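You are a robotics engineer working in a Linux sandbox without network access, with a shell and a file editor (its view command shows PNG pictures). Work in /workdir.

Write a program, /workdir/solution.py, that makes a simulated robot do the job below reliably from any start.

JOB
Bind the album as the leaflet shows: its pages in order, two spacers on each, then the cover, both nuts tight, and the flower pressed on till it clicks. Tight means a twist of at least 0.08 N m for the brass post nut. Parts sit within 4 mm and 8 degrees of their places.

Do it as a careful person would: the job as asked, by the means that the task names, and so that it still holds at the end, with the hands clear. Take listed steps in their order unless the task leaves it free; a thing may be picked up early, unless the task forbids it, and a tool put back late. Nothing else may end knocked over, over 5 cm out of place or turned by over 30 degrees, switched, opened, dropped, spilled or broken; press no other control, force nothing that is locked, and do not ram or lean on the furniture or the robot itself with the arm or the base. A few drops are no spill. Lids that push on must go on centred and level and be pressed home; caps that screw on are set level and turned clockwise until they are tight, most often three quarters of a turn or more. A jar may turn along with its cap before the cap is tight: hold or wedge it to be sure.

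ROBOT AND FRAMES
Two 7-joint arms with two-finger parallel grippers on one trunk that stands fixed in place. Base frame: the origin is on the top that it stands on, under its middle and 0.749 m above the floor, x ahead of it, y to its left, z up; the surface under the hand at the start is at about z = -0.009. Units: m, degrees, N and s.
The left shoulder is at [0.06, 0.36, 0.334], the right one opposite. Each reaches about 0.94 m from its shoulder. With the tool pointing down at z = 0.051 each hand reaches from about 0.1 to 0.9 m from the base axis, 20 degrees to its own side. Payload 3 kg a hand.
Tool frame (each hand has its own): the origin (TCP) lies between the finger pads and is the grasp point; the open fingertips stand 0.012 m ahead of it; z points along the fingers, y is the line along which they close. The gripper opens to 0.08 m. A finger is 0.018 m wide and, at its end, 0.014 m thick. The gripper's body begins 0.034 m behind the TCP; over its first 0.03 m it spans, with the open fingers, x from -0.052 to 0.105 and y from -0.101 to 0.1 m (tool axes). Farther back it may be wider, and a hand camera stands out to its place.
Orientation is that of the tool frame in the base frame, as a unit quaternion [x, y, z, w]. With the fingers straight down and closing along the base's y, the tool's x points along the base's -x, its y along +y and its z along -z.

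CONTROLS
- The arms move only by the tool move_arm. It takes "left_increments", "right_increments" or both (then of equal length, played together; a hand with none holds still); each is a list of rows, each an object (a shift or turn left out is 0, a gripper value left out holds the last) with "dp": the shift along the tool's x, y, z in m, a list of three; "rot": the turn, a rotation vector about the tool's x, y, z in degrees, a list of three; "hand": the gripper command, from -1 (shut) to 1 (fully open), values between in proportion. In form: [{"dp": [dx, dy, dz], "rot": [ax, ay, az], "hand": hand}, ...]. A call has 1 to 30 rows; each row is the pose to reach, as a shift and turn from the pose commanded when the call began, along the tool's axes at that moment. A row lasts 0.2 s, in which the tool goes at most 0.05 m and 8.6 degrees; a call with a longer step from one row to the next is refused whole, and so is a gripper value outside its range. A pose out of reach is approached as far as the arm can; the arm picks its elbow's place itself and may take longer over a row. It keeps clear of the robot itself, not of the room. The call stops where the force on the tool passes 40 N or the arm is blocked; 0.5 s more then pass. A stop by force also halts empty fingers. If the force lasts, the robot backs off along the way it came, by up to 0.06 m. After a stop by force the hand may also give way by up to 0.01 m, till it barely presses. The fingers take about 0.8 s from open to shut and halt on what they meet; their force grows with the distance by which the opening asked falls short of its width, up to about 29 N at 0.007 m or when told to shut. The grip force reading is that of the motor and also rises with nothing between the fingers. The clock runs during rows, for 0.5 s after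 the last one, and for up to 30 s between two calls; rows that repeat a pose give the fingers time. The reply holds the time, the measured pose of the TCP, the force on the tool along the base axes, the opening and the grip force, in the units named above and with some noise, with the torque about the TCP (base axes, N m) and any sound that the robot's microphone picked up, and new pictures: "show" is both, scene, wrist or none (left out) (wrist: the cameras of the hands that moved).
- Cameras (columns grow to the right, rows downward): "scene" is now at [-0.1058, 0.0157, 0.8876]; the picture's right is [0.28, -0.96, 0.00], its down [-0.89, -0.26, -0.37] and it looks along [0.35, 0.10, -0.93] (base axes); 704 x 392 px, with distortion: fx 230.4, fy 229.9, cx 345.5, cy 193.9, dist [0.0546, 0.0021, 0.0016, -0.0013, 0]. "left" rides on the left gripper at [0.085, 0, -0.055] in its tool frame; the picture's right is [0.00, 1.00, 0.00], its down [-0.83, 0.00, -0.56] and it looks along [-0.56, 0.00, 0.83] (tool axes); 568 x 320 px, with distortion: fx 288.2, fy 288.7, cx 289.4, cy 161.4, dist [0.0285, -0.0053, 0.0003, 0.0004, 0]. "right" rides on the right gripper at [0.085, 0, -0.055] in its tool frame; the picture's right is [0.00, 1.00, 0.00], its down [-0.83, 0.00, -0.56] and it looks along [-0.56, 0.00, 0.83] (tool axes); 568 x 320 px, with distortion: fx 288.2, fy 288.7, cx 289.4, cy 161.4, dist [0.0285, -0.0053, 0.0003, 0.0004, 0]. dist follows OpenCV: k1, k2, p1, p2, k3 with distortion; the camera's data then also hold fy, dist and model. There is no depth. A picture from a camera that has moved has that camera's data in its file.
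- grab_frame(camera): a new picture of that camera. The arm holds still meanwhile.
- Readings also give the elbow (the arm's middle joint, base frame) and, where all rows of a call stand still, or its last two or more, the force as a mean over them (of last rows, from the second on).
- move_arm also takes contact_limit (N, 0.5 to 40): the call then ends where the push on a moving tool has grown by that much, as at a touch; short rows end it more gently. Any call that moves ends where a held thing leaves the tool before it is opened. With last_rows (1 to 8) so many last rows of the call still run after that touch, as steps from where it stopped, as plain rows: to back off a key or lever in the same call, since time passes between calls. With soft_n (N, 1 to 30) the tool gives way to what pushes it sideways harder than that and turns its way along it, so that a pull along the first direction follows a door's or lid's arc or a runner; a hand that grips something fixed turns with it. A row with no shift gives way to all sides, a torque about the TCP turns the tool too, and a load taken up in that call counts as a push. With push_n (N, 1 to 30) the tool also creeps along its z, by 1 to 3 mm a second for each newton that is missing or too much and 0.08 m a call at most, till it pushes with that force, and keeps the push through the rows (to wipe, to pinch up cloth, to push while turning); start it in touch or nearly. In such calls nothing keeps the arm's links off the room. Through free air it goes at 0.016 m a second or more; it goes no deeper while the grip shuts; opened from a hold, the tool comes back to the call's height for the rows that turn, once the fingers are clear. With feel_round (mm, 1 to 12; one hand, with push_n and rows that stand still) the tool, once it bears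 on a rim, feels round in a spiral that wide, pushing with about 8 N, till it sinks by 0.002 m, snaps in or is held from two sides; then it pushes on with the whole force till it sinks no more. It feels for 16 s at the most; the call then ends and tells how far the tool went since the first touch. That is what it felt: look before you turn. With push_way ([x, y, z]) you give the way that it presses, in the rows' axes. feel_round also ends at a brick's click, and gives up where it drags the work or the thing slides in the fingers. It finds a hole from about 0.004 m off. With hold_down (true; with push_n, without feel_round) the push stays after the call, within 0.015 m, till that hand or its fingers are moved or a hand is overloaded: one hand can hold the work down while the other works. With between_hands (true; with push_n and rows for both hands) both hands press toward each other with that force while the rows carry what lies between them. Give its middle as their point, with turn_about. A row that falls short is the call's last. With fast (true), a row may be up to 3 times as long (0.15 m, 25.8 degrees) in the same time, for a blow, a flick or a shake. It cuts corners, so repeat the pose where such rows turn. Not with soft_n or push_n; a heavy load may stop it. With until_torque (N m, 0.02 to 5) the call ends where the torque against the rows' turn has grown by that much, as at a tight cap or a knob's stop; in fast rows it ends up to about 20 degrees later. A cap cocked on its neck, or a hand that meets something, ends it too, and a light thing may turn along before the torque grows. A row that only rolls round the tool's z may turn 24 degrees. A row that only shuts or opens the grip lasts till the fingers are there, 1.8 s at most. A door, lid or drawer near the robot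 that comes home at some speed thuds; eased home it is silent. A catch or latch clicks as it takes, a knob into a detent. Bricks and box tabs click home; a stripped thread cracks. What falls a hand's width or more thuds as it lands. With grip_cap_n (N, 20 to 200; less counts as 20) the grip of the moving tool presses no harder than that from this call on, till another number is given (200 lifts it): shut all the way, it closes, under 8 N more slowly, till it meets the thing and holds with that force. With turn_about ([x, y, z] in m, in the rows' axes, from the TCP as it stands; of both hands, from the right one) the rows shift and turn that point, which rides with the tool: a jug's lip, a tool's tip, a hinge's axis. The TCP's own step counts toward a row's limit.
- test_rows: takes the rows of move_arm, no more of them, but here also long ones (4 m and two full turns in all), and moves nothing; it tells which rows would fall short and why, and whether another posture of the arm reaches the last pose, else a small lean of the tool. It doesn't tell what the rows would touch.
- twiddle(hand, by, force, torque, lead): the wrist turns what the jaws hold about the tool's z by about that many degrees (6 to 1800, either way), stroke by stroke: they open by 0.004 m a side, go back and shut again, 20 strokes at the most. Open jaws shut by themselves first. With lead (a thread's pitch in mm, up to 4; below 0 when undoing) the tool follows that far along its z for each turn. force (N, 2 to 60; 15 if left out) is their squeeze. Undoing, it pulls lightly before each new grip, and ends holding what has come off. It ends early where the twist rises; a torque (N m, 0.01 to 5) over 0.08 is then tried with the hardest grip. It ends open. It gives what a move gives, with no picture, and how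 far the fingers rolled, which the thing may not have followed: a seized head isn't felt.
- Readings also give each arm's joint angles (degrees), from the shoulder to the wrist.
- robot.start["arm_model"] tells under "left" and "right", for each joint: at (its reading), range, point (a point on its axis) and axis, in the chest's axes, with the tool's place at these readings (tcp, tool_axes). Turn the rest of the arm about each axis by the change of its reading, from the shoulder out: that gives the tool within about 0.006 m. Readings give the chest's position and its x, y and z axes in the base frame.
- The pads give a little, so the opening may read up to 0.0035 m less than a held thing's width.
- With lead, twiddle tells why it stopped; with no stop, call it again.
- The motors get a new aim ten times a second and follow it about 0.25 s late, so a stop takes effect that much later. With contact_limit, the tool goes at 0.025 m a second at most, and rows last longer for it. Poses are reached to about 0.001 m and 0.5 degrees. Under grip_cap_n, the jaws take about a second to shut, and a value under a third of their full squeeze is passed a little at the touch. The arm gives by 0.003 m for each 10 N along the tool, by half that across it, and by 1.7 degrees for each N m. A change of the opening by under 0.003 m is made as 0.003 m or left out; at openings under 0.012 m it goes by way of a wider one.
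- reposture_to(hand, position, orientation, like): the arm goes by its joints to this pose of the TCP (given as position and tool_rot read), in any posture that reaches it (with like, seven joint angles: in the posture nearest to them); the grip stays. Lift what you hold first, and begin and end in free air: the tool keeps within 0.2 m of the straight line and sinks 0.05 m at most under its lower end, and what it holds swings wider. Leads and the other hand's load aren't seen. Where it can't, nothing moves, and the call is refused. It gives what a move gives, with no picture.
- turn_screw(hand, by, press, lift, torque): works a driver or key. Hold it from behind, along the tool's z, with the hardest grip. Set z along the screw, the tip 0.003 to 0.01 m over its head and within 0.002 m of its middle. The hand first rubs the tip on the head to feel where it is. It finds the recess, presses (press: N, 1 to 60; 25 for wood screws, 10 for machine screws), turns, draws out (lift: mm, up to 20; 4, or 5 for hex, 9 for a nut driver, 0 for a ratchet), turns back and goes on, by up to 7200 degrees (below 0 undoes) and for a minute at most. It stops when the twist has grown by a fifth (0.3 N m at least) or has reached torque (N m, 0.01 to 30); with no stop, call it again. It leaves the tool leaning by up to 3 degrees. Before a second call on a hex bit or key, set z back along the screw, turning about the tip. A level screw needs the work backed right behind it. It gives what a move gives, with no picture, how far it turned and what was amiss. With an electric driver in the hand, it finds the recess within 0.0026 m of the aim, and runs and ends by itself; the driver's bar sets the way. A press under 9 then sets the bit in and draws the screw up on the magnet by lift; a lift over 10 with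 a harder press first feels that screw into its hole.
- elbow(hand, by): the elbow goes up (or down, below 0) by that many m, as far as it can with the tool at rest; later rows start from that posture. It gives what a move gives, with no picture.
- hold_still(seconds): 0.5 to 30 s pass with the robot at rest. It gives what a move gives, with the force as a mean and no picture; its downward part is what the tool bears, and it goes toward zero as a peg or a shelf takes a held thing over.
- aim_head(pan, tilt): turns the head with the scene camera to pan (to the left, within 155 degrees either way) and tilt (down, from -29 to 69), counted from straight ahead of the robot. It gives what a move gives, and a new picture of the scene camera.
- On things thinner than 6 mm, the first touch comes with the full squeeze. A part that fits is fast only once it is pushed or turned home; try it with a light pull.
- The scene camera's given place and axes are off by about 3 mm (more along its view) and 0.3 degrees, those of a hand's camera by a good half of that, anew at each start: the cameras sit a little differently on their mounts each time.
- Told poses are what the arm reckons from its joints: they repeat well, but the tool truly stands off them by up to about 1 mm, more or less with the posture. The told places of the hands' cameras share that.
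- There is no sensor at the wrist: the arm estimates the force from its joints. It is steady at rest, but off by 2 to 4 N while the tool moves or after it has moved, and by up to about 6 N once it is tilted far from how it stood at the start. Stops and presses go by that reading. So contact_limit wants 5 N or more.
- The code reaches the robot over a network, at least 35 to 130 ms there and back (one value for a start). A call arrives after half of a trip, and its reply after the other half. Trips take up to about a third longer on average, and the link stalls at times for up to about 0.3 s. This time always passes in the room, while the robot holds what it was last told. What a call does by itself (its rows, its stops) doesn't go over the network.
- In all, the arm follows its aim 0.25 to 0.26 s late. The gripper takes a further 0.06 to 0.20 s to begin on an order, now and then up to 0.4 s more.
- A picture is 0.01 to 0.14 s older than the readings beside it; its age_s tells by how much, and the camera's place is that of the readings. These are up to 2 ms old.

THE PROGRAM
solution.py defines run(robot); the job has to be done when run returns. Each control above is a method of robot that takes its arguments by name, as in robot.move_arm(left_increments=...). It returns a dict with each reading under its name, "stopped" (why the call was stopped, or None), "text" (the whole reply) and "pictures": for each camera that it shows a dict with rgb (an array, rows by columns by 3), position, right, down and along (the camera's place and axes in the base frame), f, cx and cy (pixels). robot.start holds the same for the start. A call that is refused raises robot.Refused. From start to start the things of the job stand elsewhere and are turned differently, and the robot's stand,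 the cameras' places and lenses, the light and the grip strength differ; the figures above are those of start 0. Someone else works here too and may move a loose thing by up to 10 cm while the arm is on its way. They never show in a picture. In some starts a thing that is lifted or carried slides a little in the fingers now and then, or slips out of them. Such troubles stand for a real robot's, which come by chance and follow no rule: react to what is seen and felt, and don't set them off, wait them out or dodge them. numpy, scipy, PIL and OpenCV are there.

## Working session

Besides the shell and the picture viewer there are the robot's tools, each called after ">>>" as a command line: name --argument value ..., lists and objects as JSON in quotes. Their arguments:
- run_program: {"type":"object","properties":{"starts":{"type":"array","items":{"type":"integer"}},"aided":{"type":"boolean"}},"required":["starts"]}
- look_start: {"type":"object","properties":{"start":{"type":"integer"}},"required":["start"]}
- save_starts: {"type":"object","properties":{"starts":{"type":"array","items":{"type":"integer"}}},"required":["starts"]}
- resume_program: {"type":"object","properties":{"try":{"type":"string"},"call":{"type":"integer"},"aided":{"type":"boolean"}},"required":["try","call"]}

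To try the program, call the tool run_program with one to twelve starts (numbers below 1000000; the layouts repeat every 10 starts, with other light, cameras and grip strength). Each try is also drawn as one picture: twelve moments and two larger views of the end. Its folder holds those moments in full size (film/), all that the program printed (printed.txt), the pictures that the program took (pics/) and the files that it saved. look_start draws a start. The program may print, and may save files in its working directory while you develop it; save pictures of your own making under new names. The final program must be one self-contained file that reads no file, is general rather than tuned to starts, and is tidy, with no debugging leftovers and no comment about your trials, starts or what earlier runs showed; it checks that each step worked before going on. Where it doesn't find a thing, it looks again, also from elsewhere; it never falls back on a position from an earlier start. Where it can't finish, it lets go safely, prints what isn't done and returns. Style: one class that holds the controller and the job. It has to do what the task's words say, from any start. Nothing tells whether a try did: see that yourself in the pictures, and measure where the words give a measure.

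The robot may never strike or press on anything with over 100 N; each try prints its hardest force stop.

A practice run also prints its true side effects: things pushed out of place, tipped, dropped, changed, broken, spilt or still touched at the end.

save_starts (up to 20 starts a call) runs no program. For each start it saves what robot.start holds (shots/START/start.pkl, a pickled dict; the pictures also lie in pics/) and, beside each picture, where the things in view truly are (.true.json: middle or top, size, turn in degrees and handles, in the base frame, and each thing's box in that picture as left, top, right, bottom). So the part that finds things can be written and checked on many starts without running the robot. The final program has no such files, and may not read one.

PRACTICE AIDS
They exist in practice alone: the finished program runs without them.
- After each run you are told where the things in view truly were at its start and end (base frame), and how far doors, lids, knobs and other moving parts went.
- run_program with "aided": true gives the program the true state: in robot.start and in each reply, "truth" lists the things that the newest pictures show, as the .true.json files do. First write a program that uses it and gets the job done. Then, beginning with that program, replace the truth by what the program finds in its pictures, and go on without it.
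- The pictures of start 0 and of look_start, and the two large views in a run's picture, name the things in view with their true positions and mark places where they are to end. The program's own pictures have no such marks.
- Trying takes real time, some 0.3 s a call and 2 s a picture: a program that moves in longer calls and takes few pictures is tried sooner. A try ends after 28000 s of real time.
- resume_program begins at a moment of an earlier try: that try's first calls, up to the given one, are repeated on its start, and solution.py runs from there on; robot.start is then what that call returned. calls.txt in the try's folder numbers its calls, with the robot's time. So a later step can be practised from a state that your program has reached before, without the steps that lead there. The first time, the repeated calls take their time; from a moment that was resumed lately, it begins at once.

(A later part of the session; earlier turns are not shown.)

View /workdir/v/a.png

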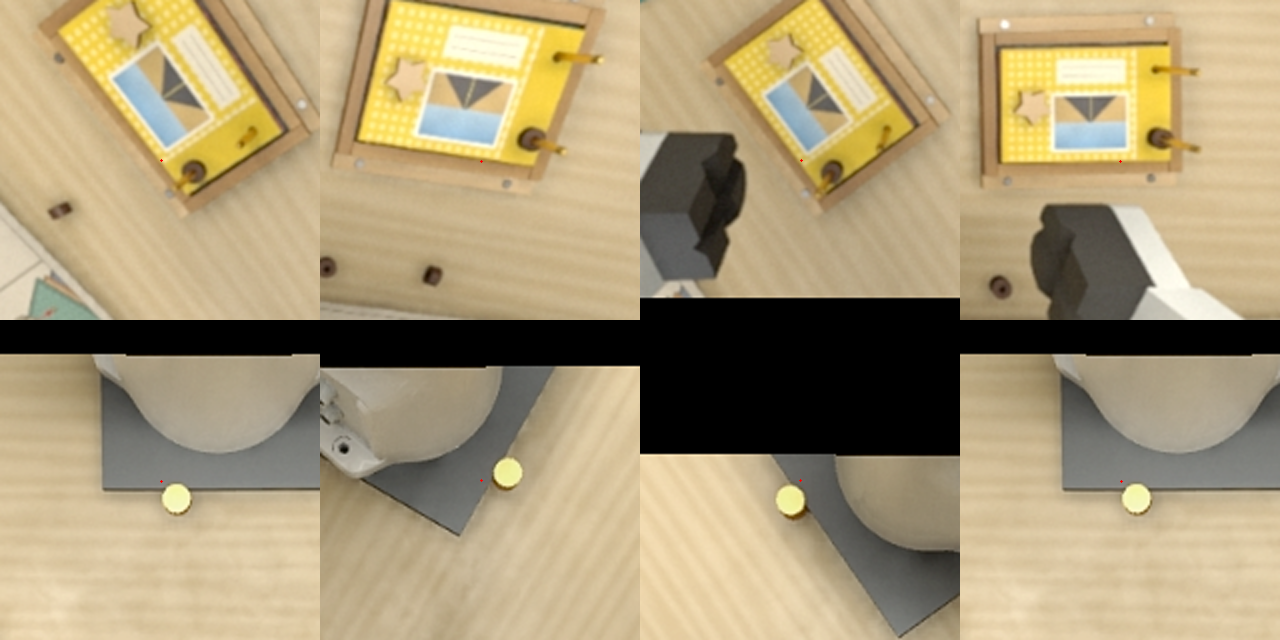

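```bash
cd /workdir; grep -E "thing (edge|upt)" runs/026_start68/log.txt | sed 's/  */ /g' | tr '\n' ';'; echo; grep -E "thing .*nut" runs/026_start78/log.txt | sed 's/  */ /g' | grep "\[ 1" | tr '\n' ';'; echo; grep -E "^  #(806|812) " runs/026_start78/log.txt | sed 's/.*TEXT//'; grep -E "^(PRINT|PICK|FEEL|SET_DOWN)|thing.*spacer" runs/026_start62/log.txt | awk '/PRINT.*blue/{p=1} p' | sed 's/  */ /g; s/ t [0-9.]* cpu.*//' | tail -32 | cut -c1-120;  grep -E "^(PRINT|PICK|FEEL)" runs/026_start74/log.txt | sed 's/  */ /g; s/ t [0-9.]* cpu.*//' | head -12
```

```text
 thing edgewise spacer [ 481.02 -125.97 -5.75 81.71 0. 0. ] 0.98; thing edgewise spacer [ 480.87 -125.95 -5.85 82.77 0. 0. ] 0.98; thing edgewise spacer [ 481.11 -125.75 -5.85 82.12 0. 0. ] 0.98; thing edgewise spacer [ 481.49 -125.8 -5.85 83.47 0. 0. ] 0.98; thing edgewise spacer [ 481.15 -125.68 -5.85 82.15 0. 0. ] 0.98; thing edgewise spacer [ 481.06 -125.74 -5.8 81.76 0. 0. ] 0.98; thing edgewise nut [ 272.3 -557.33 -5.8 39.45 0. 0. ] 0.98; thing edgewise spacer [ 481.18 -125.65 -5.85 82.07 0. 0. ] 0.98; thing edgewise spacer [ 481.39 -125.72 -5.85 83.13 0. 0. ] 0.98; thing edgewise nut [ 178.18 -409.45 -5.85 155.57 0. 0. ] 0.83; thing edgewise spacer [ 481.38 -125.66 -5.85 80.91 0. 0. ] 0.98;
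 thing nut [ 156.88 -400.78 -6.66 0. 0. 0. ] 1.00; thing nut [ 18.35 -193.79 -6.66 0. 0. 0. ] 0.73; thing nut [ 156.55 -400.64 -6.66 0. 0. 0. ] 1.00; thing nut [ 17.2 -193.77 -6.66 0. 0. 0. ] 0.70; thing nut [ 157.06 -400.55 -6.9 0. 0. 0. ] 1.00; thing nut [ 17.85 -193.42 -6.9 0. 0. 0. ] 0.74; thing nut [ 156.84 -400.75 -6.9 0. 0. 0. ] 1.00; thing nut [ 18.45 -193.51 -6.9 0. 0. 0. ] 0.73; thing nut [ 165.05 -392.64 -7. 0. 0. 0. ] 1.00;
 right hand out of reach, approached as far as the arm can: row 3 (row 3: the arm would meet the robot's body; short by 0.006 m and 0.0 degrees) 
 right hand out of reach, approached as far as the arm can: row 3 (row 3: the arm would meet the robot's body; short by 0.012 m and 0.0 degrees) | stopped in row 3 (right hand): the held thing left the tool; the commanded pose is now the measured one STOP stopped in row 3 (right hand): the held thing left the tool; the commanded pose is now the measured one
PICK left spacer turn 0 lean 56 [ 72.29 -13.88 -4.6 345. 0. 0. ] cost 2.80 [call 587
PRINT Trouble with the near spacer on the orange page: the spacer is no longer where it was
 thing spacer [ 72.18 -14.25 -4.6 0. 0. 0. ] 0.82
PICK left spacer turn 0 lean 52 [ 72.18 -14.25 -4.6 345. 0. 0. ] cost 3.31 [call 629
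PRINT Trouble with the near spacer on the orange page: the spacer is no longer where it was
FEEL_FOR_SPACER [call 637
 thing spacer [ 72.48 -14.68 -4.59 0. 0. 0. ] 0.85
PICK right spacer turn 0 lean 52 [ 72.48 -14.68 -4.59 0. 0. 0. ] cost 3.56 [call 753
PRINT Trouble with the near spacer on the orange page: the spacer is no longer where it was
 thing spacer [ 72.9 -14.64 -4.59 0. 0. 0. ] 0.73
PICK left spacer turn 0 lean 56 [ 72.9 -14.64 -4.59 345. 0. 0. ] cost 2.71 [call 801
PRINT Trouble with the near spacer on the orange page: the spacer is no longer where it was
 thing spacer [ 72.71 -14.03 -4.59 0. 0. 0. ] 0.74
PICK right spacer turn 0 lean 52 [ 72.71 -14.03 -4.59 0. 0. 0. ] cost 3.53 [call 850
SET_DOWN [call 862
PICK right spacer turn 0 lean 0 [175. -4.1 -4.6 195. 0. 0. ] cost 0.00 [call 870
PRINT Trouble with the near spacer on the orange page: the spacer slipped out of the fingers
FEEL_FOR_SPACER [call 882
 thing spacer [162.09 -32.01 -4.6 0. 0. 0. ] 1.00
PICK right spacer turn 0 lean 0 [162.09 -32.01 -4.6 45. 0. 0. ] cost 0.00 [call 1021
PRINT Trouble with the near spacer on the orange page: the spacer has slid in the fingers
SET_DOWN [call 1045
PICK right spacer turn 0 lean 0 [150. 170.9 -4.6 120. 0. 0. ] cost 0.26 [call 1052
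PICK left cover turn 0 lean 0 [372.58 -11.06 -4.59 -82.81 0. 0. ] cost 0.40 [call 1087
PICK right nut turn 0 lean 0 [ 338.54 -128.6 -4.6 30. 0. 0. ] cost 0.00 [call 1112
PICK left nut turn 0 lean -15 [ 221.93 -207.33 -4.59 285. 0. 0. ] cost 0.02 [call 1155
SET_DOWN [call 1169
PICK right nut turn 0 lean 0 [ 300. -103.73 -4.6 405. 0. 0. ] cost 0.00 [call 1176
PICK left flower turn 0 lean -15 [ 225.4 -266.89 -4.59 225.36 0. 0. ] cost 0.31 [call 1220
SET_DOWN [call 1234
PICK left flower turn 0 lean 0 [ 250. -153.73 -4.6 300. 0. 0. ] cost 0.00 [call 1241
PRINT The album is bound.
PICK left pink turn 0 lean 0 [ 520.33 646.38 -0.35 -136.61 0. 0. ] cost 0.00 [call 42
PICK right spacer turn 0 lean 0 [268.7 134.66 -1.8 75. 0. 0. ] cost 0.00 [call 69
PICK left spacer turn 0 lean 15 [375.36 373.12 -1.8 30. 0. 0. ] cost 0.56 [call 96
PICK left spacer turn 0 lean 28 [234.38 279.71 -1.8 330. 0. 0. ] cost 1.26 [call 116
PICK left spacer turn 0 lean 56 [323.97 334.93 -1.86 75. 0. 0. ] cost 3.40 [call 134
PRINT Trouble with the near spacer on the pink page: the spacer can not be held as it must be
PICK right spacer turn 0 lean 0 [299.11 88.69 -1.8 345. 0. 0. ] cost 0.00 [call 184
PICK left yellow turn 216 lean 52 [ 200.43 417.82 -1.8 -132.49 0. 0. ] cost 0.90 [call 210
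PRINT Trouble with the yellow page: the yellow slipped out of the fingers
PICK left yellow turn 216 lean 52 [ 209.25 429.5 -1.8 -112.9 0. 0. ] cost 0.57 [call 260
PICK left yellow turn 0 lean 0 [325. 643.13 -1.84 0. 0. 0. ] cost 0.00 [call 283
PICK left spacer turn 0 lean 0 [250.38 42.46 -1.8 270. 0. 0. ] cost 0.00 [call 308
```

```bash
cd /workdir; ls; wc -l src/*.py; cat src/a_head.py src/b_kit.py
```

```text
dev
lg
mk.sh
pics
pp
runs
shots
solution.py
src
src_v1
src_v2
src_v3
src_v4
st
start0
v
   13 src/a_head.py
  164 src/b_kit.py
  377 src/c_vis.py
  144 src/d_arm.py
   34 src/e_hold.py
  797 src/f_job.py
 1529 total
"""Binds the post album: five pages with two spacers on each, the cover, two nuts and the flower.

Lengths are in metres and angles in degrees. The pose of a thing is (x, y, z, yaw, pitch, roll) of
the middle of its underside in the base frame.
"""
import heapq
import itertools
from types import SimpleNamespace

import cv2
import numpy as np
from scipy.spatial.transform import Rotation

# ---------------------------------------------------------------------------- the album kit

PAGES = ('pink', 'yellow', 'green', 'blue', 'orange')  # in the leaflet's order
SHEETS = PAGES + ('cover',)
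SMALL_PARTS = ('spacer', 'nut', 'flower')
SIZE = {**{page: (0.126, 0.086, 0.0022) for page in PAGES},
        'cover': (0.13, 0.09, 0.003), 'board': (0.13, 0.09, 0.003),
        'spacer': (0.016, 0.016, 0.008), 'nut': (0.022, 0.022, 0.011), 'flower': (0.0276, 0.0276, 0.009)}
# A dropped part may land on its edge, with its axis along x, or upside down. It then is a kind of its own.
EDGEWISE, UPTURNED = tuple(f'edgewise {part}' for part in SMALL_PARTS), ('upturned nut', 'upturned flower')
SIZE.update({f'{lie} {part}': SIZE[part][::order] for part in SMALL_PARTS
             for lie, order in (('edgewise', -1), ('upturned', 1))})
ROUND = SMALL_PARTS + UPTURNED
LAYER = SIZE['pink'][2] + SIZE['spacer'][2]

# Places on a sheet or the board, from its middle; rectangles are (x0, x1, y0, y1).
HOLES = np.array([(-0.052, 0.026, 0), (-0.052, -0.026, 0)])
STUD = np.array([0.041, -0.021, 0])
PHOTO = (-0.032, 0.027, -0.0091, 0.0357)
CAPTION = (-0.029, 0.023, -0.035, -0.0165)
CHIP = (0.033, 0.055, -0.011, 0.011)
LABEL = (-0.008, 0.044, 0.011, 0.029)
HANDLE_HEIGHT = 0.008  # of a page's wooden chip and of the cover's label
HOLE_RADIUS, PIN_RADIUS, PETAL_RADIUS, HEART_RADIUS = 0.00325, 0.0024, 0.0047, 0.0042
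CHAMFER = 0.001  # at the tips of the posts and the stud
STUD_HEIGHT = 0.004
BOARD_FACE, POST_TOP = 0.009, 0.0695  # above the table
COVER_FACE = BOARD_FACE + len(PAGES) * LAYER + SIZE['cover'][2]
JIG = (0.154, 0.134, 0.016)
JIG_RAILS = [rail for side in (-1, 1) for rail in (((0, side * 0.0565, 0), (JIG[0], 0.021, JIG[2])),
                                                   ((side * 0.0715, 0, 0), (0.011, JIG[1], JIG[2])))]
LEAFLET = (0.42, 0.193, 0.265)
LEAFLET_RUN = 0.153  # how far the top of its face stands behind the foot

# Redness and yellowness, counted from those of pale wood.
WOOD = np.array([0.13, 0.24], np.float32)
COLOURS = {'pink': (0.38, -0.32), 'yellow': (0.12, 0.66), 'green': (-0.72, 0.5), 'blue': (-0.45, -0.87),
           'orange': (0.62, 0.33), 'cover': (-0.8, -0.21), 'board': (-0.83, -0.21)}


def part_of(kind):
    return kind.split()[-1]


def binding_steps():
    """The leaflet's steps: a name, the kind of part, and its place counted from the table under the board."""
    height = BOARD_FACE
    for page in PAGES:
        yield f'the {page} page', page, up(height)
        for hole, post in zip(HOLES, ('far', 'near')):
            yield f'the {post} spacer on the {page} page', 'spacer', hole + up(height + SIZE[page][2])
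        height += LAYER
    yield 'the cover', 'cover', up(height)
    for hole, post in zip(HOLES, ('far', 'near')):
        yield f'the {post} nut', 'nut', hole + up(COVER_FACE)
    yield 'the flower', 'flower', STUD + up(COVER_FACE)


# ---------------------------------------------------------------------------- geometry

def rot_z(angle):
    c, s = np.cos(np.radians(angle)), np.sin(np.radians(angle))
    o = np.zeros_like(c)
    return np.stack([c, -s, o, s, c, o, o, o, o + 1], -1).reshape(np.shape(c) + (3, 3))


def rot_y(angle):
    c, s = np.cos(np.radians(angle)), np.sin(np.radians(angle))
    o = np.zeros_like(c)
    return np.stack([c, o, s, o, o + 1, o, -s, o, c], -1).reshape(np.shape(c) + (3, 3))


def wrap(angle, period=360):
    return (angle + period / 2) % period - period / 2


def heading(vector):
    return np.degrees(np.arctan2(vector[1], vector[0]))


def length(vectors):
    return np.linalg.norm(vectors, axis=-1)


def up(height):
    return np.array([0, 0, height], float)


def level(point, yaw=0.0):
    return np.r_[point, yaw, 0.0, 0.0]


def raised(pose, height):
    return pose + level(up(height))


def turned(pose, angle):
    return pose + level(up(0), angle)


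def axes_of(pose):
    return Rotation.from_euler('ZYX', pose[..., 3:], degrees=True).as_matrix()


def on(pose, points):
    """Where points of a thing are when it has this pose."""
    return pose[:3] + np.asarray(points) @ axes_of(pose).T


def shifted(pose, point):
    """The pose of a point of a thing."""
    return np.r_[on(pose, point), pose[3:]]


def block(pose, size, rounding=0.0):
    """A solid that stands on the pose: a box, or with rounding an upright cylinder."""
    half = np.array(size, float) / 2
    return on(pose, up(half[2])), axes_of(pose), half - (rounding, rounding, 0), rounding


def distance_to(blocks, points):
    """From each point to the nearest of the solids; 0 inside of one."""
    nearest = np.full(np.shape(points)[:-1], np.inf)
    for middle, axes, half, rounding in blocks:
        out = np.maximum(np.abs((points - middle) @ axes) - half, 0)
        nearest = np.minimum(nearest, np.hypot(np.maximum(length(out[..., :2]) - rounding, 0), out[..., 2]))
    return nearest


def blocks_of(kind, pose):
    if kind not in SHEETS:
        return [block(pose, SIZE[kind], SIZE[kind][0] / 2)]
    size = (0.052, 0.018, HANDLE_HEIGHT) if kind == 'cover' else (0.027, 0.027, HANDLE_HEIGHT)
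    return [block(pose, SIZE[kind]), block(shifted(pose, handle_of(kind)), size)]


def handle_of(kind):
    """The foot of what the fingers take, in the thing's own frame."""
    if kind not in SHEETS:
        return np.zeros(3)
    x0, x1, y0, y1 = LABEL if kind == 'cover' else CHIP
    return np.array([(x0 + x1) / 2, (y0 + y1) / 2, SIZE[kind][2]])


def underside(kind):
    """Points spread over the underside of a thing."""
    long, wide, _ = SIZE[kind]
    return np.array(list(itertools.product(np.linspace(-long / 2, long / 2, 2 + int(long / 0.02)),
                                           np.linspace(-wide / 2, wide / 2, 2 + int(wide / 0.02)), [0])))


def surroundings(board, leaflet):
    """Solids for the leaflet, for all that is behind it and for the workplaces to either side."""
    wide, deep, high = LEAFLET
    slope = np.degrees(np.arctan2(LEAFLET_RUN, high))
    face = shifted(leaflet, (0, -deep / 2 - 0.002, 0)) + (0, 0, 0, 90, slope, 0)
    solids = [block(shifted(face, (deep / 2, 0, 0)), (deep, wide, np.hypot(high, LEAFLET_RUN))),
              block(shifted(leaflet, (0, deep / 2 + 0.12, 0)), (3, 0.2, 1.2))]
    for side in (-1, 1):
        solids += [block(shifted(board, (side * 1.13, 0, 0)), (1, 2, 0.07)),
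                   block(shifted(board, (side * 1.2, 0.48, 0)), (1, 1, 0.28))]
    return solids
```

```bash
cd /workdir; cat src/c_vis.py
```

```text
# ---------------------------------------------------------------------------- outlines
# An outline has one row for each point: its place (3), the normal that points away from the
# thing's colour (3), and how much lower the edge is seen where that side faces the camera.

def line_edge(start, end, normal, count, drop=0.0):
    return np.c_[np.linspace(start, end, count + 2)[1:-1], np.tile([*normal, drop], (count, 1))]


def box_edge(rectangle, z, drop=0.0, sense=1):
    x0, x1, y0, y1 = rectangle
    along, across = int((x1 - x0) / 0.004), int((y1 - y0) / 0.004)
    return np.vstack([line_edge((x0, y0, z), (x1, y0, z), (0, -sense, 0), along, drop),
                      line_edge((x0, y1, z), (x1, y1, z), (0, sense, 0), along, drop),
                      line_edge((x0, y0, z), (x0, y1, z), (-sense, 0, 0), across, drop),
                      line_edge((x1, y0, z), (x1, y1, z), (sense, 0, 0), across, drop)])


def round_edge(middle, radius, drop=0.0, sense=1, angles=range(0, 360, 12)):
    outward = rot_z(np.array(angles, float))[:, :, 0]
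    return np.c_[middle + radius * outward, sense * outward, np.full(len(outward), drop)]


def outline_of(kind):
    long, wide, high = SIZE[kind]
    if part_of(kind) == 'flower':
        petals = [round_edge(rot_z(petal) @ (long / 2 - PETAL_RADIUS, 0, high), PETAL_RADIUS, high,
                             angles=range(petal - 60, petal + 61, 30)) for petal in range(0, 360, 60)]
        heart = round_edge(up(high), HEART_RADIUS, sense=-1, angles=range(0, 360, 20))
        return np.vstack(petals if kind in UPTURNED else petals + [heart])
    if kind in ROUND:
        return round_edge(up(high), long / 2, high)
    edges = [box_edge((-long / 2, long / 2, -wide / 2, wide / 2), high, high)]
    if kind in SHEETS:
        edges += [round_edge(hole + up(high), HOLE_RADIUS, high, -1, range(0, 360, 30)) for hole in HOLES]
    if kind in PAGES:
        edges += [box_edge(PHOTO, high, sense=-1), box_edge(CAPTION, high, sense=-1)]
    return np.vstack(edges)


def outline_in(view, kind, pose):
    """The outline of a thing near this pose. That of a part on its edge depends on where it is seen from."""
    if kind not in EDGEWISE:
        return outline_of(kind)
    thick, wide, _ = SIZE[kind]
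    if part_of(kind) == 'flower':  # only its upper rim is lit
        rim = box_edge((-thick / 2, thick / 2, -0.45 * wide, 0.45 * wide), 0)
        rim[:, 2] = 0.85 * wide - 1.4 * rim[:, 1] ** 2 / wide
        return rim
    ray = (view.position - on(pose, up(wide / 2))) @ axes_of(pose)
    radial = round_edge(up(0), 1)[:, :3] @ rot_y(90)
    axial = np.outer(-np.sign(ray[0] * radial @ ray), (1, 0, 0))
    normals = np.cross(ray, np.cross(radial + axial, ray))
    return np.c_[(radial + up(1)) * wide / 2 + axial * thick / 2, normals / length(normals)[:, None], 0 * radial[:, 0]]


def leaflet_outline():
    wide, deep, high = LEAFLET
    side, foot, rise = np.array([wide / 2, 0, 0]), np.array([0, -deep / 2, 0]), np.array([0, LEAFLET_RUN, high])
    return np.vstack([line_edge(foot - side, foot + side, -rise / length(rise), 24),
                      line_edge(foot + rise - side, foot + rise + side, rise / length(rise), 24),
                      line_edge(foot - side, foot + rise - side, (-1, 0, 0), 18),
                      line_edge(foot + side, foot + rise + side, (1, 0, 0), 18)])


def fingertip_outline():
    """The far and the inner edge of each dark pad of the open gripper, in the tool frame."""
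    return np.vstack([edge for side in (-1, 1) for edge in (
        line_edge((0.0085, 0.041 * side, 0.0095), (0.0085, 0.049 * side, 0.0095), (0.65, 0, 0.76), 6),
        line_edge((-0.0037, 0.04 * side, 0.0125), (-0.0057, 0.04 * side, 0.0095), (0, -side, 0), 6))])


def pin_outline(height, bearing):
    """A post or the stud from its tip down, for a camera that looks along the bearing."""
    sides = [rot_z(bearing + turn)[:, 0] for turn in (-90, 90)]
    return np.vstack([line_edge(PIN_RADIUS * side - up(CHAMFER), PIN_RADIUS * side - up(height), side, 10)
                      for side in sides]
                     + [round_edge(-up(CHAMFER), PIN_RADIUS, angles=bearing + np.linspace(-70, 70, 14))])


# ---------------------------------------------------------------------------- pictures

CAMERA_PLACE = np.array([0.0852, 0, -0.0554])
CAMERA_AXES = np.array([(0, 1, 0), (-0.827, 0, -0.5622), (-0.5622, 0, 0.827)])
FINGER = np.array([(x, y, z) for x in (-0.011, 0.011)
                   for y, z in ((-0.001, 0.012), (0.015, 0.012), (-0.001, -0.01), (0.031, -0.026), (0.01, -0.034))])


def project(view, points):
    """The pixels of points; those far outside the field of view get (-1, -1)."""
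    local = (np.asarray(points) - view.position).astype(np.float32) @ view.axes.T.astype(np.float32)
    depth = np.maximum(local[..., 2], 1e-3)
    x, y = local[..., 0] / depth, local[..., 1] / depth
    k1, k2, p1, p2, k3 = view.distortion
    r2 = np.minimum(x * x + y * y, 4)
    gain = 1 + r2 * (k1 + r2 * (k2 + r2 * k3))
    pixels = np.stack([view.f * (x * gain + 2 * p1 * x * y + p2 * (r2 + 2 * x * x)) + view.cx,
                       view.fy * (y * gain + p1 * (r2 + 2 * y * y) + 2 * p2 * x * y) + view.cy], -1)
    return np.where((r2 < 4)[..., None], pixels, -1).astype(np.float32)


def sample(view, image, points):
    """The values of an image at a two-dimensional array of points; NaN where they aren't seen."""
    return cv2.remap(image, project(view, points), None, cv2.INTER_LINEAR, borderValue=(np.nan,) * 4)


def make_view(picture, gap=None, mount_error=(0, 0, 0)):
    """A picture as tones (log brightness, redness, yellowness), with its camera.

    For a hand's camera, gap is the opening of the fingers, which are blanked out."""
    rgb = cv2.GaussianBlur(np.asarray(picture['rgb'], np.float32), (0, 0), 0.6) + 6
    mean = rgb.mean(2, keepdims=True)
    view = SimpleNamespace(
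        tones=np.dstack([np.log(mean), -np.diff(rgb) / mean - WOOD]),
        position=np.array(picture['position'], float),
        axes=np.array([picture['right'], picture['down'], picture['along']], float),
        f=picture['f'], fy=picture.get('fy', picture['f']), cx=picture['cx'], cy=picture['cy'],
        distortion=[float(k) for k in picture.get('dist', [0] * 5)])
    view.tool_axes = view.axes.T @ CAMERA_AXES
    view.tcp = view.position - view.tool_axes @ CAMERA_PLACE
    view.position = view.position + view.tool_axes @ mount_error
    for side in (-1, 1) if gap is not None else ():
        corners = view.tcp + ((FINGER + (0, gap / 2, 0)) * (1, side, 1)) @ view.tool_axes.T
        cv2.fillConvexPoly(view.tones, cv2.convexHull(project(view, corners).round().astype(int)), (np.nan,) * 3)
    return view


def likeness(tones, kind):
    """An image that is higher on a thing of this kind than around it."""
    (light, red, yellow), kind = np.moveaxis(tones, -1, 0), part_of(kind)
    if kind in COLOURS:
        a, b = (float(c) for c in COLOURS[kind] / np.sum(np.square(COLOURS[kind])))
        return np.clip(a * red + b * yellow - np.abs(a * yellow - b * red), 0, 1)
    if kind == 'spacer':
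        return 1.5 * np.minimum(red, 0.35) - light - 3 * np.maximum(np.abs(yellow) - 0.15, 0)
    if kind == 'nut':
        return 2 * yellow + 3 * np.maximum(light - 5.2, 0)
    if kind in ('flower', 'leaflet'):
        return light - 3 * np.hypot(red + 0.08, yellow + 0.16)
    if kind == 'finger':
        return -np.exp(light) / 250
    return 0.7 * tones  # for things that shine or lie in deep shade: every change counts


def contrasts(view, image, outline, poses, reach):
    """For each pose and each point of an outline, the image just inside less the image just outside."""
    turn = axes_of(poses).transpose(0, 2, 1)
    points, normals = poses[:, None, :3] + outline[:, :3] @ turn, outline[:, 3:6] @ turn
    facing = np.sum(normals * (view.position - points), -1) > 0
    points = points - (facing * outline[:, 6])[..., None] * turn[:, None, 2]
    step = sample(view, image, points - reach * normals) - sample(view, image, points + reach * normals)
    return length(step) if image.ndim == 3 else step


def fit(views, kind, outline, pose, spread):
    """The pose near the given one at which the outline lies best on edges of that kind.

    Each view may have an outline of its own. Also gives the contrast that is found at each of their points."""
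    images = [likeness(view.tones, kind) for view in views]
    outlines = np.broadcast_to(outline, (len(views), *np.shape(outline)[-2:]))
    pixel = np.mean([length(pose[:3] - view.position) / view.f for view in views])

    def steps(poses, reach):
        return np.hstack([contrasts(*one, poses, reach) for one in zip(views, images, outlines)])

    dice = np.random.default_rng(0)
    lever = np.radians(length(outlines[..., :2]).max()) / 2
    scatter = np.diag(np.square(np.pad(spread, (0, 6 - len(spread)))))
    for _ in range(14):
        poses = dice.multivariate_normal(pose, scatter, 250, check_valid='ignore')
        doubt = np.max(np.sqrt(np.diag(scatter)) * (1, 1, 0.5, lever, lever, lever))
        edges = np.tanh(2 * steps(poses, np.clip(doubt, 1.2 * pixel, 8 * pixel)))
        usual = np.nansum(edges, 0) / np.maximum(np.isfinite(edges).sum(0), 1)
        score = np.where(np.isnan(edges), usual, edges).sum(1)
        best = poses[np.argsort(-score)[:25]]
        scatter = 0.7 * (best - pose).T @ (best - pose) / len(best) + 0.3 * scatter
        pose = best.mean(0)
    return pose, steps(pose[None], 2 * pixel)[0]


def support(steps, least):
    """The share of an outline's visible points that have an edge; nothing if most of it is hidden."""
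    seen = steps[~np.isnan(steps)]
    return np.mean(seen > least) if len(seen) > 0.3 * len(steps) else 0.0


def top_view(view, z, cell):
    """The level plane at height z that a camera sees steeply enough: its points and their tones."""
    reach = 1.7 * (view.position[2] - z)
    steps = np.arange(-reach, reach, cell)
    points = np.stack(np.meshgrid(view.position[0] + steps, view.position[1] + steps, z), -1)[:, :, 0]
    tones = sample(view, view.tones, points)
    tones[length(points[..., :2] - view.position[:2]) > reach] = np.nan
    x, y, wide, high = cv2.boundingRect(np.isfinite(tones[..., 0]).astype(np.uint8))
    return points[y:y + high + 1, x:x + wide + 1], tones[y:y + high + 1, x:x + wide + 1]


def peaks(image, apart, least, most):
    """Rows and columns of the highest local peaks of an image."""
    image = image.copy()
    for _ in range(most):
        _, value, _, (column, row) = cv2.minMaxLoc(image)
        if value < least:
            return
        yield row, column
        cv2.circle(image, (column, row), int(apart), least - 1, -1)


def sheet_stencil(kind, yaw, cell, half):
    """Weights that add up to 1 on a sheet's colour and to -1 where it can't be."""
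    steps = np.arange(-half, half + 1) * cell
    x, y, _ = np.moveaxis(np.stack(np.meshgrid(steps, steps, 0), -1)[:, :, 0] @ rot_z(yaw), -1, 0)

    def within(x0, x1, y0, y1, rim=0.0):
        return (x > x0 - rim) & (x < x1 + rim) & (y > y0 - rim) & (y < y1 + rim)

    long, wide, _ = SIZE[kind]
    border = (-long / 2, long / 2, -wide / 2, wide / 2)
    coloured, plain = within(*border), [within(*border, 0.009) & ~within(*border)]
    if kind in PAGES:
        plain.append(within(*CAPTION) | within(*CHIP))
        coloured &= ~within(*PHOTO)
    elif kind == 'cover':
        plain.append(within(*LABEL))
    coloured &= ~plain[-1]
    return (coloured / coloured.sum() - np.mean([part / part.sum() for part in plain], 0)).astype(np.float32)


def find_sheets(view, kinds, z):
    """Yields (kind, pose, score) for the sheets of these kinds that seem to lie at height z."""
    cell, half, room = 0.003, 31, 50
    points, tones = top_view(view, z + SIZE['cover'][2], cell)
    for kind in kinds:
        image = np.pad(np.nan_to_num(np.clip(2.5 * likeness(tones, kind) - 0.4, 0, 1), nan=0.2), room,
                       constant_values=0.2)
        for row, column in peaks(cv2.blur(image, (25, 25))[room:-room, room:-room], 25, 0.25, 3):
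            patch = image[row:row + 2 * room + 1, column:column + 2 * room + 1]
            matches = {yaw: cv2.minMaxLoc(cv2.matchTemplate(patch, sheet_stencil(kind, yaw, cell, half), cv2.TM_CCORR))
                       for yaw in range(-180, 180, 6)}
            yaw = max(matches, key=lambda turn: matches[turn][1])
            _, match, _, corner = matches[yaw]
            if match < 0.35:
                continue
            rough = level(np.r_[points[row, column, :2] + (np.array(corner) + half - room) * cell, z], yaw)
            pose, score = judge(view, kind, rough)
            yield kind, pose, match * score


def locate(views, kind, rough, doubt, height_doubt=0.0):
    """Fits the outline of a thing whose tilt is known."""
    turn = 5 if kind in EDGEWISE else {'spacer': 0, 'nut': 0, 'flower': 15}.get(part_of(kind), 2.5)
    return fit(views, kind, [outline_in(view, kind, rough) for view in views], rough, (doubt, doubt, height_doubt, turn))


def ring_tone(view, pose, radius):
    """The usual tone on a ring around a pose."""
    tones = sample(view, view.tones, on(pose, round_edge(up(0), radius)[None, :, :3]))[0]
    return np.nanmedian(tones, 0) if np.isfinite(tones).any() else tones[0]


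def judge(view, kind, rough, doubt=0.002, any_face=False):
    """The pose of a thing near a rough one, and how much it looks like its kind there (0 to 1)."""
    pose, steps = locate([view], kind, rough, doubt)
    if part_of(kind) not in SMALL_PARTS or not support(steps, 0.1):
        return pose, support(steps, 0.1)
    _, wide, high = SIZE[kind]
    middle, radius = (raised(pose, high / 2), 0.2 * wide) if kind in EDGEWISE else (raised(pose, high), 0.33 * wide)
    light, red, yellow = face = ring_tone(view, middle, radius)
    coloured = {'spacer': -0.1 < red < 0.6 and -0.3 < yellow < 0.25 and light < 4.9,
                'nut': -0.2 < red < 0.7 and yellow + max(light - 5.2, 0) > 0.15,
                'flower': -0.25 < red < 0.15 and -0.35 < yellow < 0.05}[part_of(kind)]
    spot = ring_tone(view, middle, 0.001) - face  # a hole, nothing, or the flower's heart
    marked = any_face or {'spacer': spot[0] < 0.5, 'nut': all(abs(spot - (0.05, 0, 0.02)) < 0.15),
                          'flower': spot[2] > 0.12}.get(kind, True)
    return pose, (coloured and marked) * support(steps, max(0.12, 0.3 * np.nanmedian(steps)))


def find_small_parts(view, z, possible, any_face):
    """Yields (kind, pose, score) for the small parts that seem to lie at height z, where that is possible."""
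    cell = 0.002
    points, tones = top_view(view, z + 0.005, cell)
    for kind in SMALL_PARTS:
        image = likeness(tones, kind)
        image = np.nan_to_num(image, nan=np.nanmedian(image))
        radius = SIZE[kind][0] / 2 / cell
        blurred = cv2.GaussianBlur(image, (0, 0), radius / 2.5)
        around = [np.roll(blurred, np.round(2 * radius * rot_z(turn)[:2, 0]).astype(int), (0, 1))
                  for turn in range(0, 360, 30)]
        for row, column in peaks(blurred - np.sort(around, 0)[-2], 2 * radius, 0.12, 40):
            rough = level(np.r_[points[row, column, :2], z])
            if possible(rough[:3]):
                yield kind, *judge(view, kind, rough, any_face=any_face)


def merged(found):
    """One thing for each group of sightings at the same place, the surest first."""
    things = []
    for kind, pose, score in sorted((one for one in found if one[2] > 0.35), key=lambda one: -one[2]):
        same = [thing for thing in things if thing.kind == kind and length((thing.pose - pose)[:2]) < 0.8 * SIZE[kind][1]]
        if same:
            same[0].score += score
        else:
            things.append(SimpleNamespace(kind=kind, pose=pose, score=score))
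    return sorted(things, key=lambda thing: -thing.score)


def nearest_views(views, kind, pose):
    """The four nearest views that show most of a thing, and steeply enough."""
    points = on(pose, outline_of(part_of(kind))[:, :3] * (1 if kind in SHEETS else 2))
    middle = points.mean(0)
    good = [view for view in views if np.isfinite(sample(view, view.tones, points[None])).mean() > 0.9
            and length((view.position - middle)[:2]) < 1.7 * (view.position - middle)[2]]
    return sorted(good, key=lambda view: length(view.position - middle))[:4]


def agreement(views, kind, rough):
    """The pose of a thing by the nearest views that show it, and how well they all bear it out."""
    views = nearest_views(views, kind, rough)
    if not views:
        return rough, 0.0
    if kind in SHEETS:
        pose, steps = fit(views, kind, outline_of(kind), rough, (0.004, 0.004, 0.006, 2, 5, 5))
        return pose, support(steps, 0.1)
    pose, _ = locate(views, kind, rough, 0.001, 0.001 * (len(views) > 1))
    doubts = 0.15 * (len(views) == 1) + 0.3 * max(0.7 - sharpness(views, kind, pose), 0)
    return pose, np.mean([judge(view, kind, pose, 0.0007)[1] for view in views]) - doubts


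def sharpness(views, kind, pose):
    """How exactly the outline of a thing lies on edges in the nearest views (up to 1)."""
    edges = [contrasts(view, likeness(view.tones, kind), outline_in(view, kind, pose), pose[None],
                       length(pose[:3] - view.position) / view.f) for view in nearest_views(views, kind, pose)]
    return np.nanmean(np.tanh(2 * np.array(edges or [0.0])))


def lie_of(views, part, rough, score):
    """The kind and the pose of a small part that may have tipped over; score is how upright it looks."""
    close, edgewise, upturned = nearest_views(views, part, rough), f'edgewise {part}', f'upturned {part}'
    flat = upturned if upturned in UPTURNED and agreement(views, upturned, rough)[1] > score + 0.3 else part
    options = [(kind, locate(close, kind, turned(rough, turn), 0.002, 0.002)[0])
               for kind, turns in ((flat, [0]), (edgewise, range(0, 180, 30))) for turn in turns if close]
    return max(options, key=lambda one: sharpness(views, *one) - 0.12 * (one[0] == edgewise), default=(part, rough))


def find_pins(views, rough, tips, height):
    """The pose at which posts or the stud, with their tips at these points of it, are seen."""
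    outlines = [np.vstack([pin_outline(height, heading(on(rough, tip) - view.position) - rough[3]) + np.pad(tip, (0, 4))
                           for tip in tips]) for view in views]
    pose, steps = fit(views, 'any', outlines, rough, (0.0015, 0.0015, 0.001, len(tips) - 1))
    if support(steps, 0.1) < 0.6:
        raise RuntimeError('the pin that it goes on is not in view')
    return pose


def find_leaflet(overview, views, board):
    """The pose of the leaflet, which stands somewhere behind the board."""
    outline, found = leaflet_outline(), []
    for place in itertools.product((-0.075, -0.025, 0.025, 0.075), (0.23, 0.27), [0]):
        rough, _ = fit([overview], 'leaflet', outline, shifted(board, place), (0.015, 0.02, 0, 3))
        pose, steps = fit(views, 'leaflet', outline, rough, (0.006, 0.006, 0, 1))
        found.append((support(steps[~np.isnan(steps)], 0.1), pose))
    score, pose = max(found, key=lambda one: one[0])
    if score < 0.6:
        raise RuntimeError('the leaflet is not in view')
    return pose


def mount_error_of(pictures):
    """How far a hand's camera sits from its told place, in tool axes, by the open fingers in its pictures."""
    errors = []
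    for view in map(make_view, pictures):
        outline = fingertip_outline()
        outline[:, :3], outline[:, 3:6] = outline[:, :3] @ view.tool_axes.T, outline[:, 3:6] @ view.tool_axes.T
        pose, _ = fit([view], 'finger', outline, level(view.tcp), (0.002, 0.002, 0.002))
        errors.append((view.tcp - pose[:3]) @ view.tool_axes)
    return np.median(errors, 0)
```

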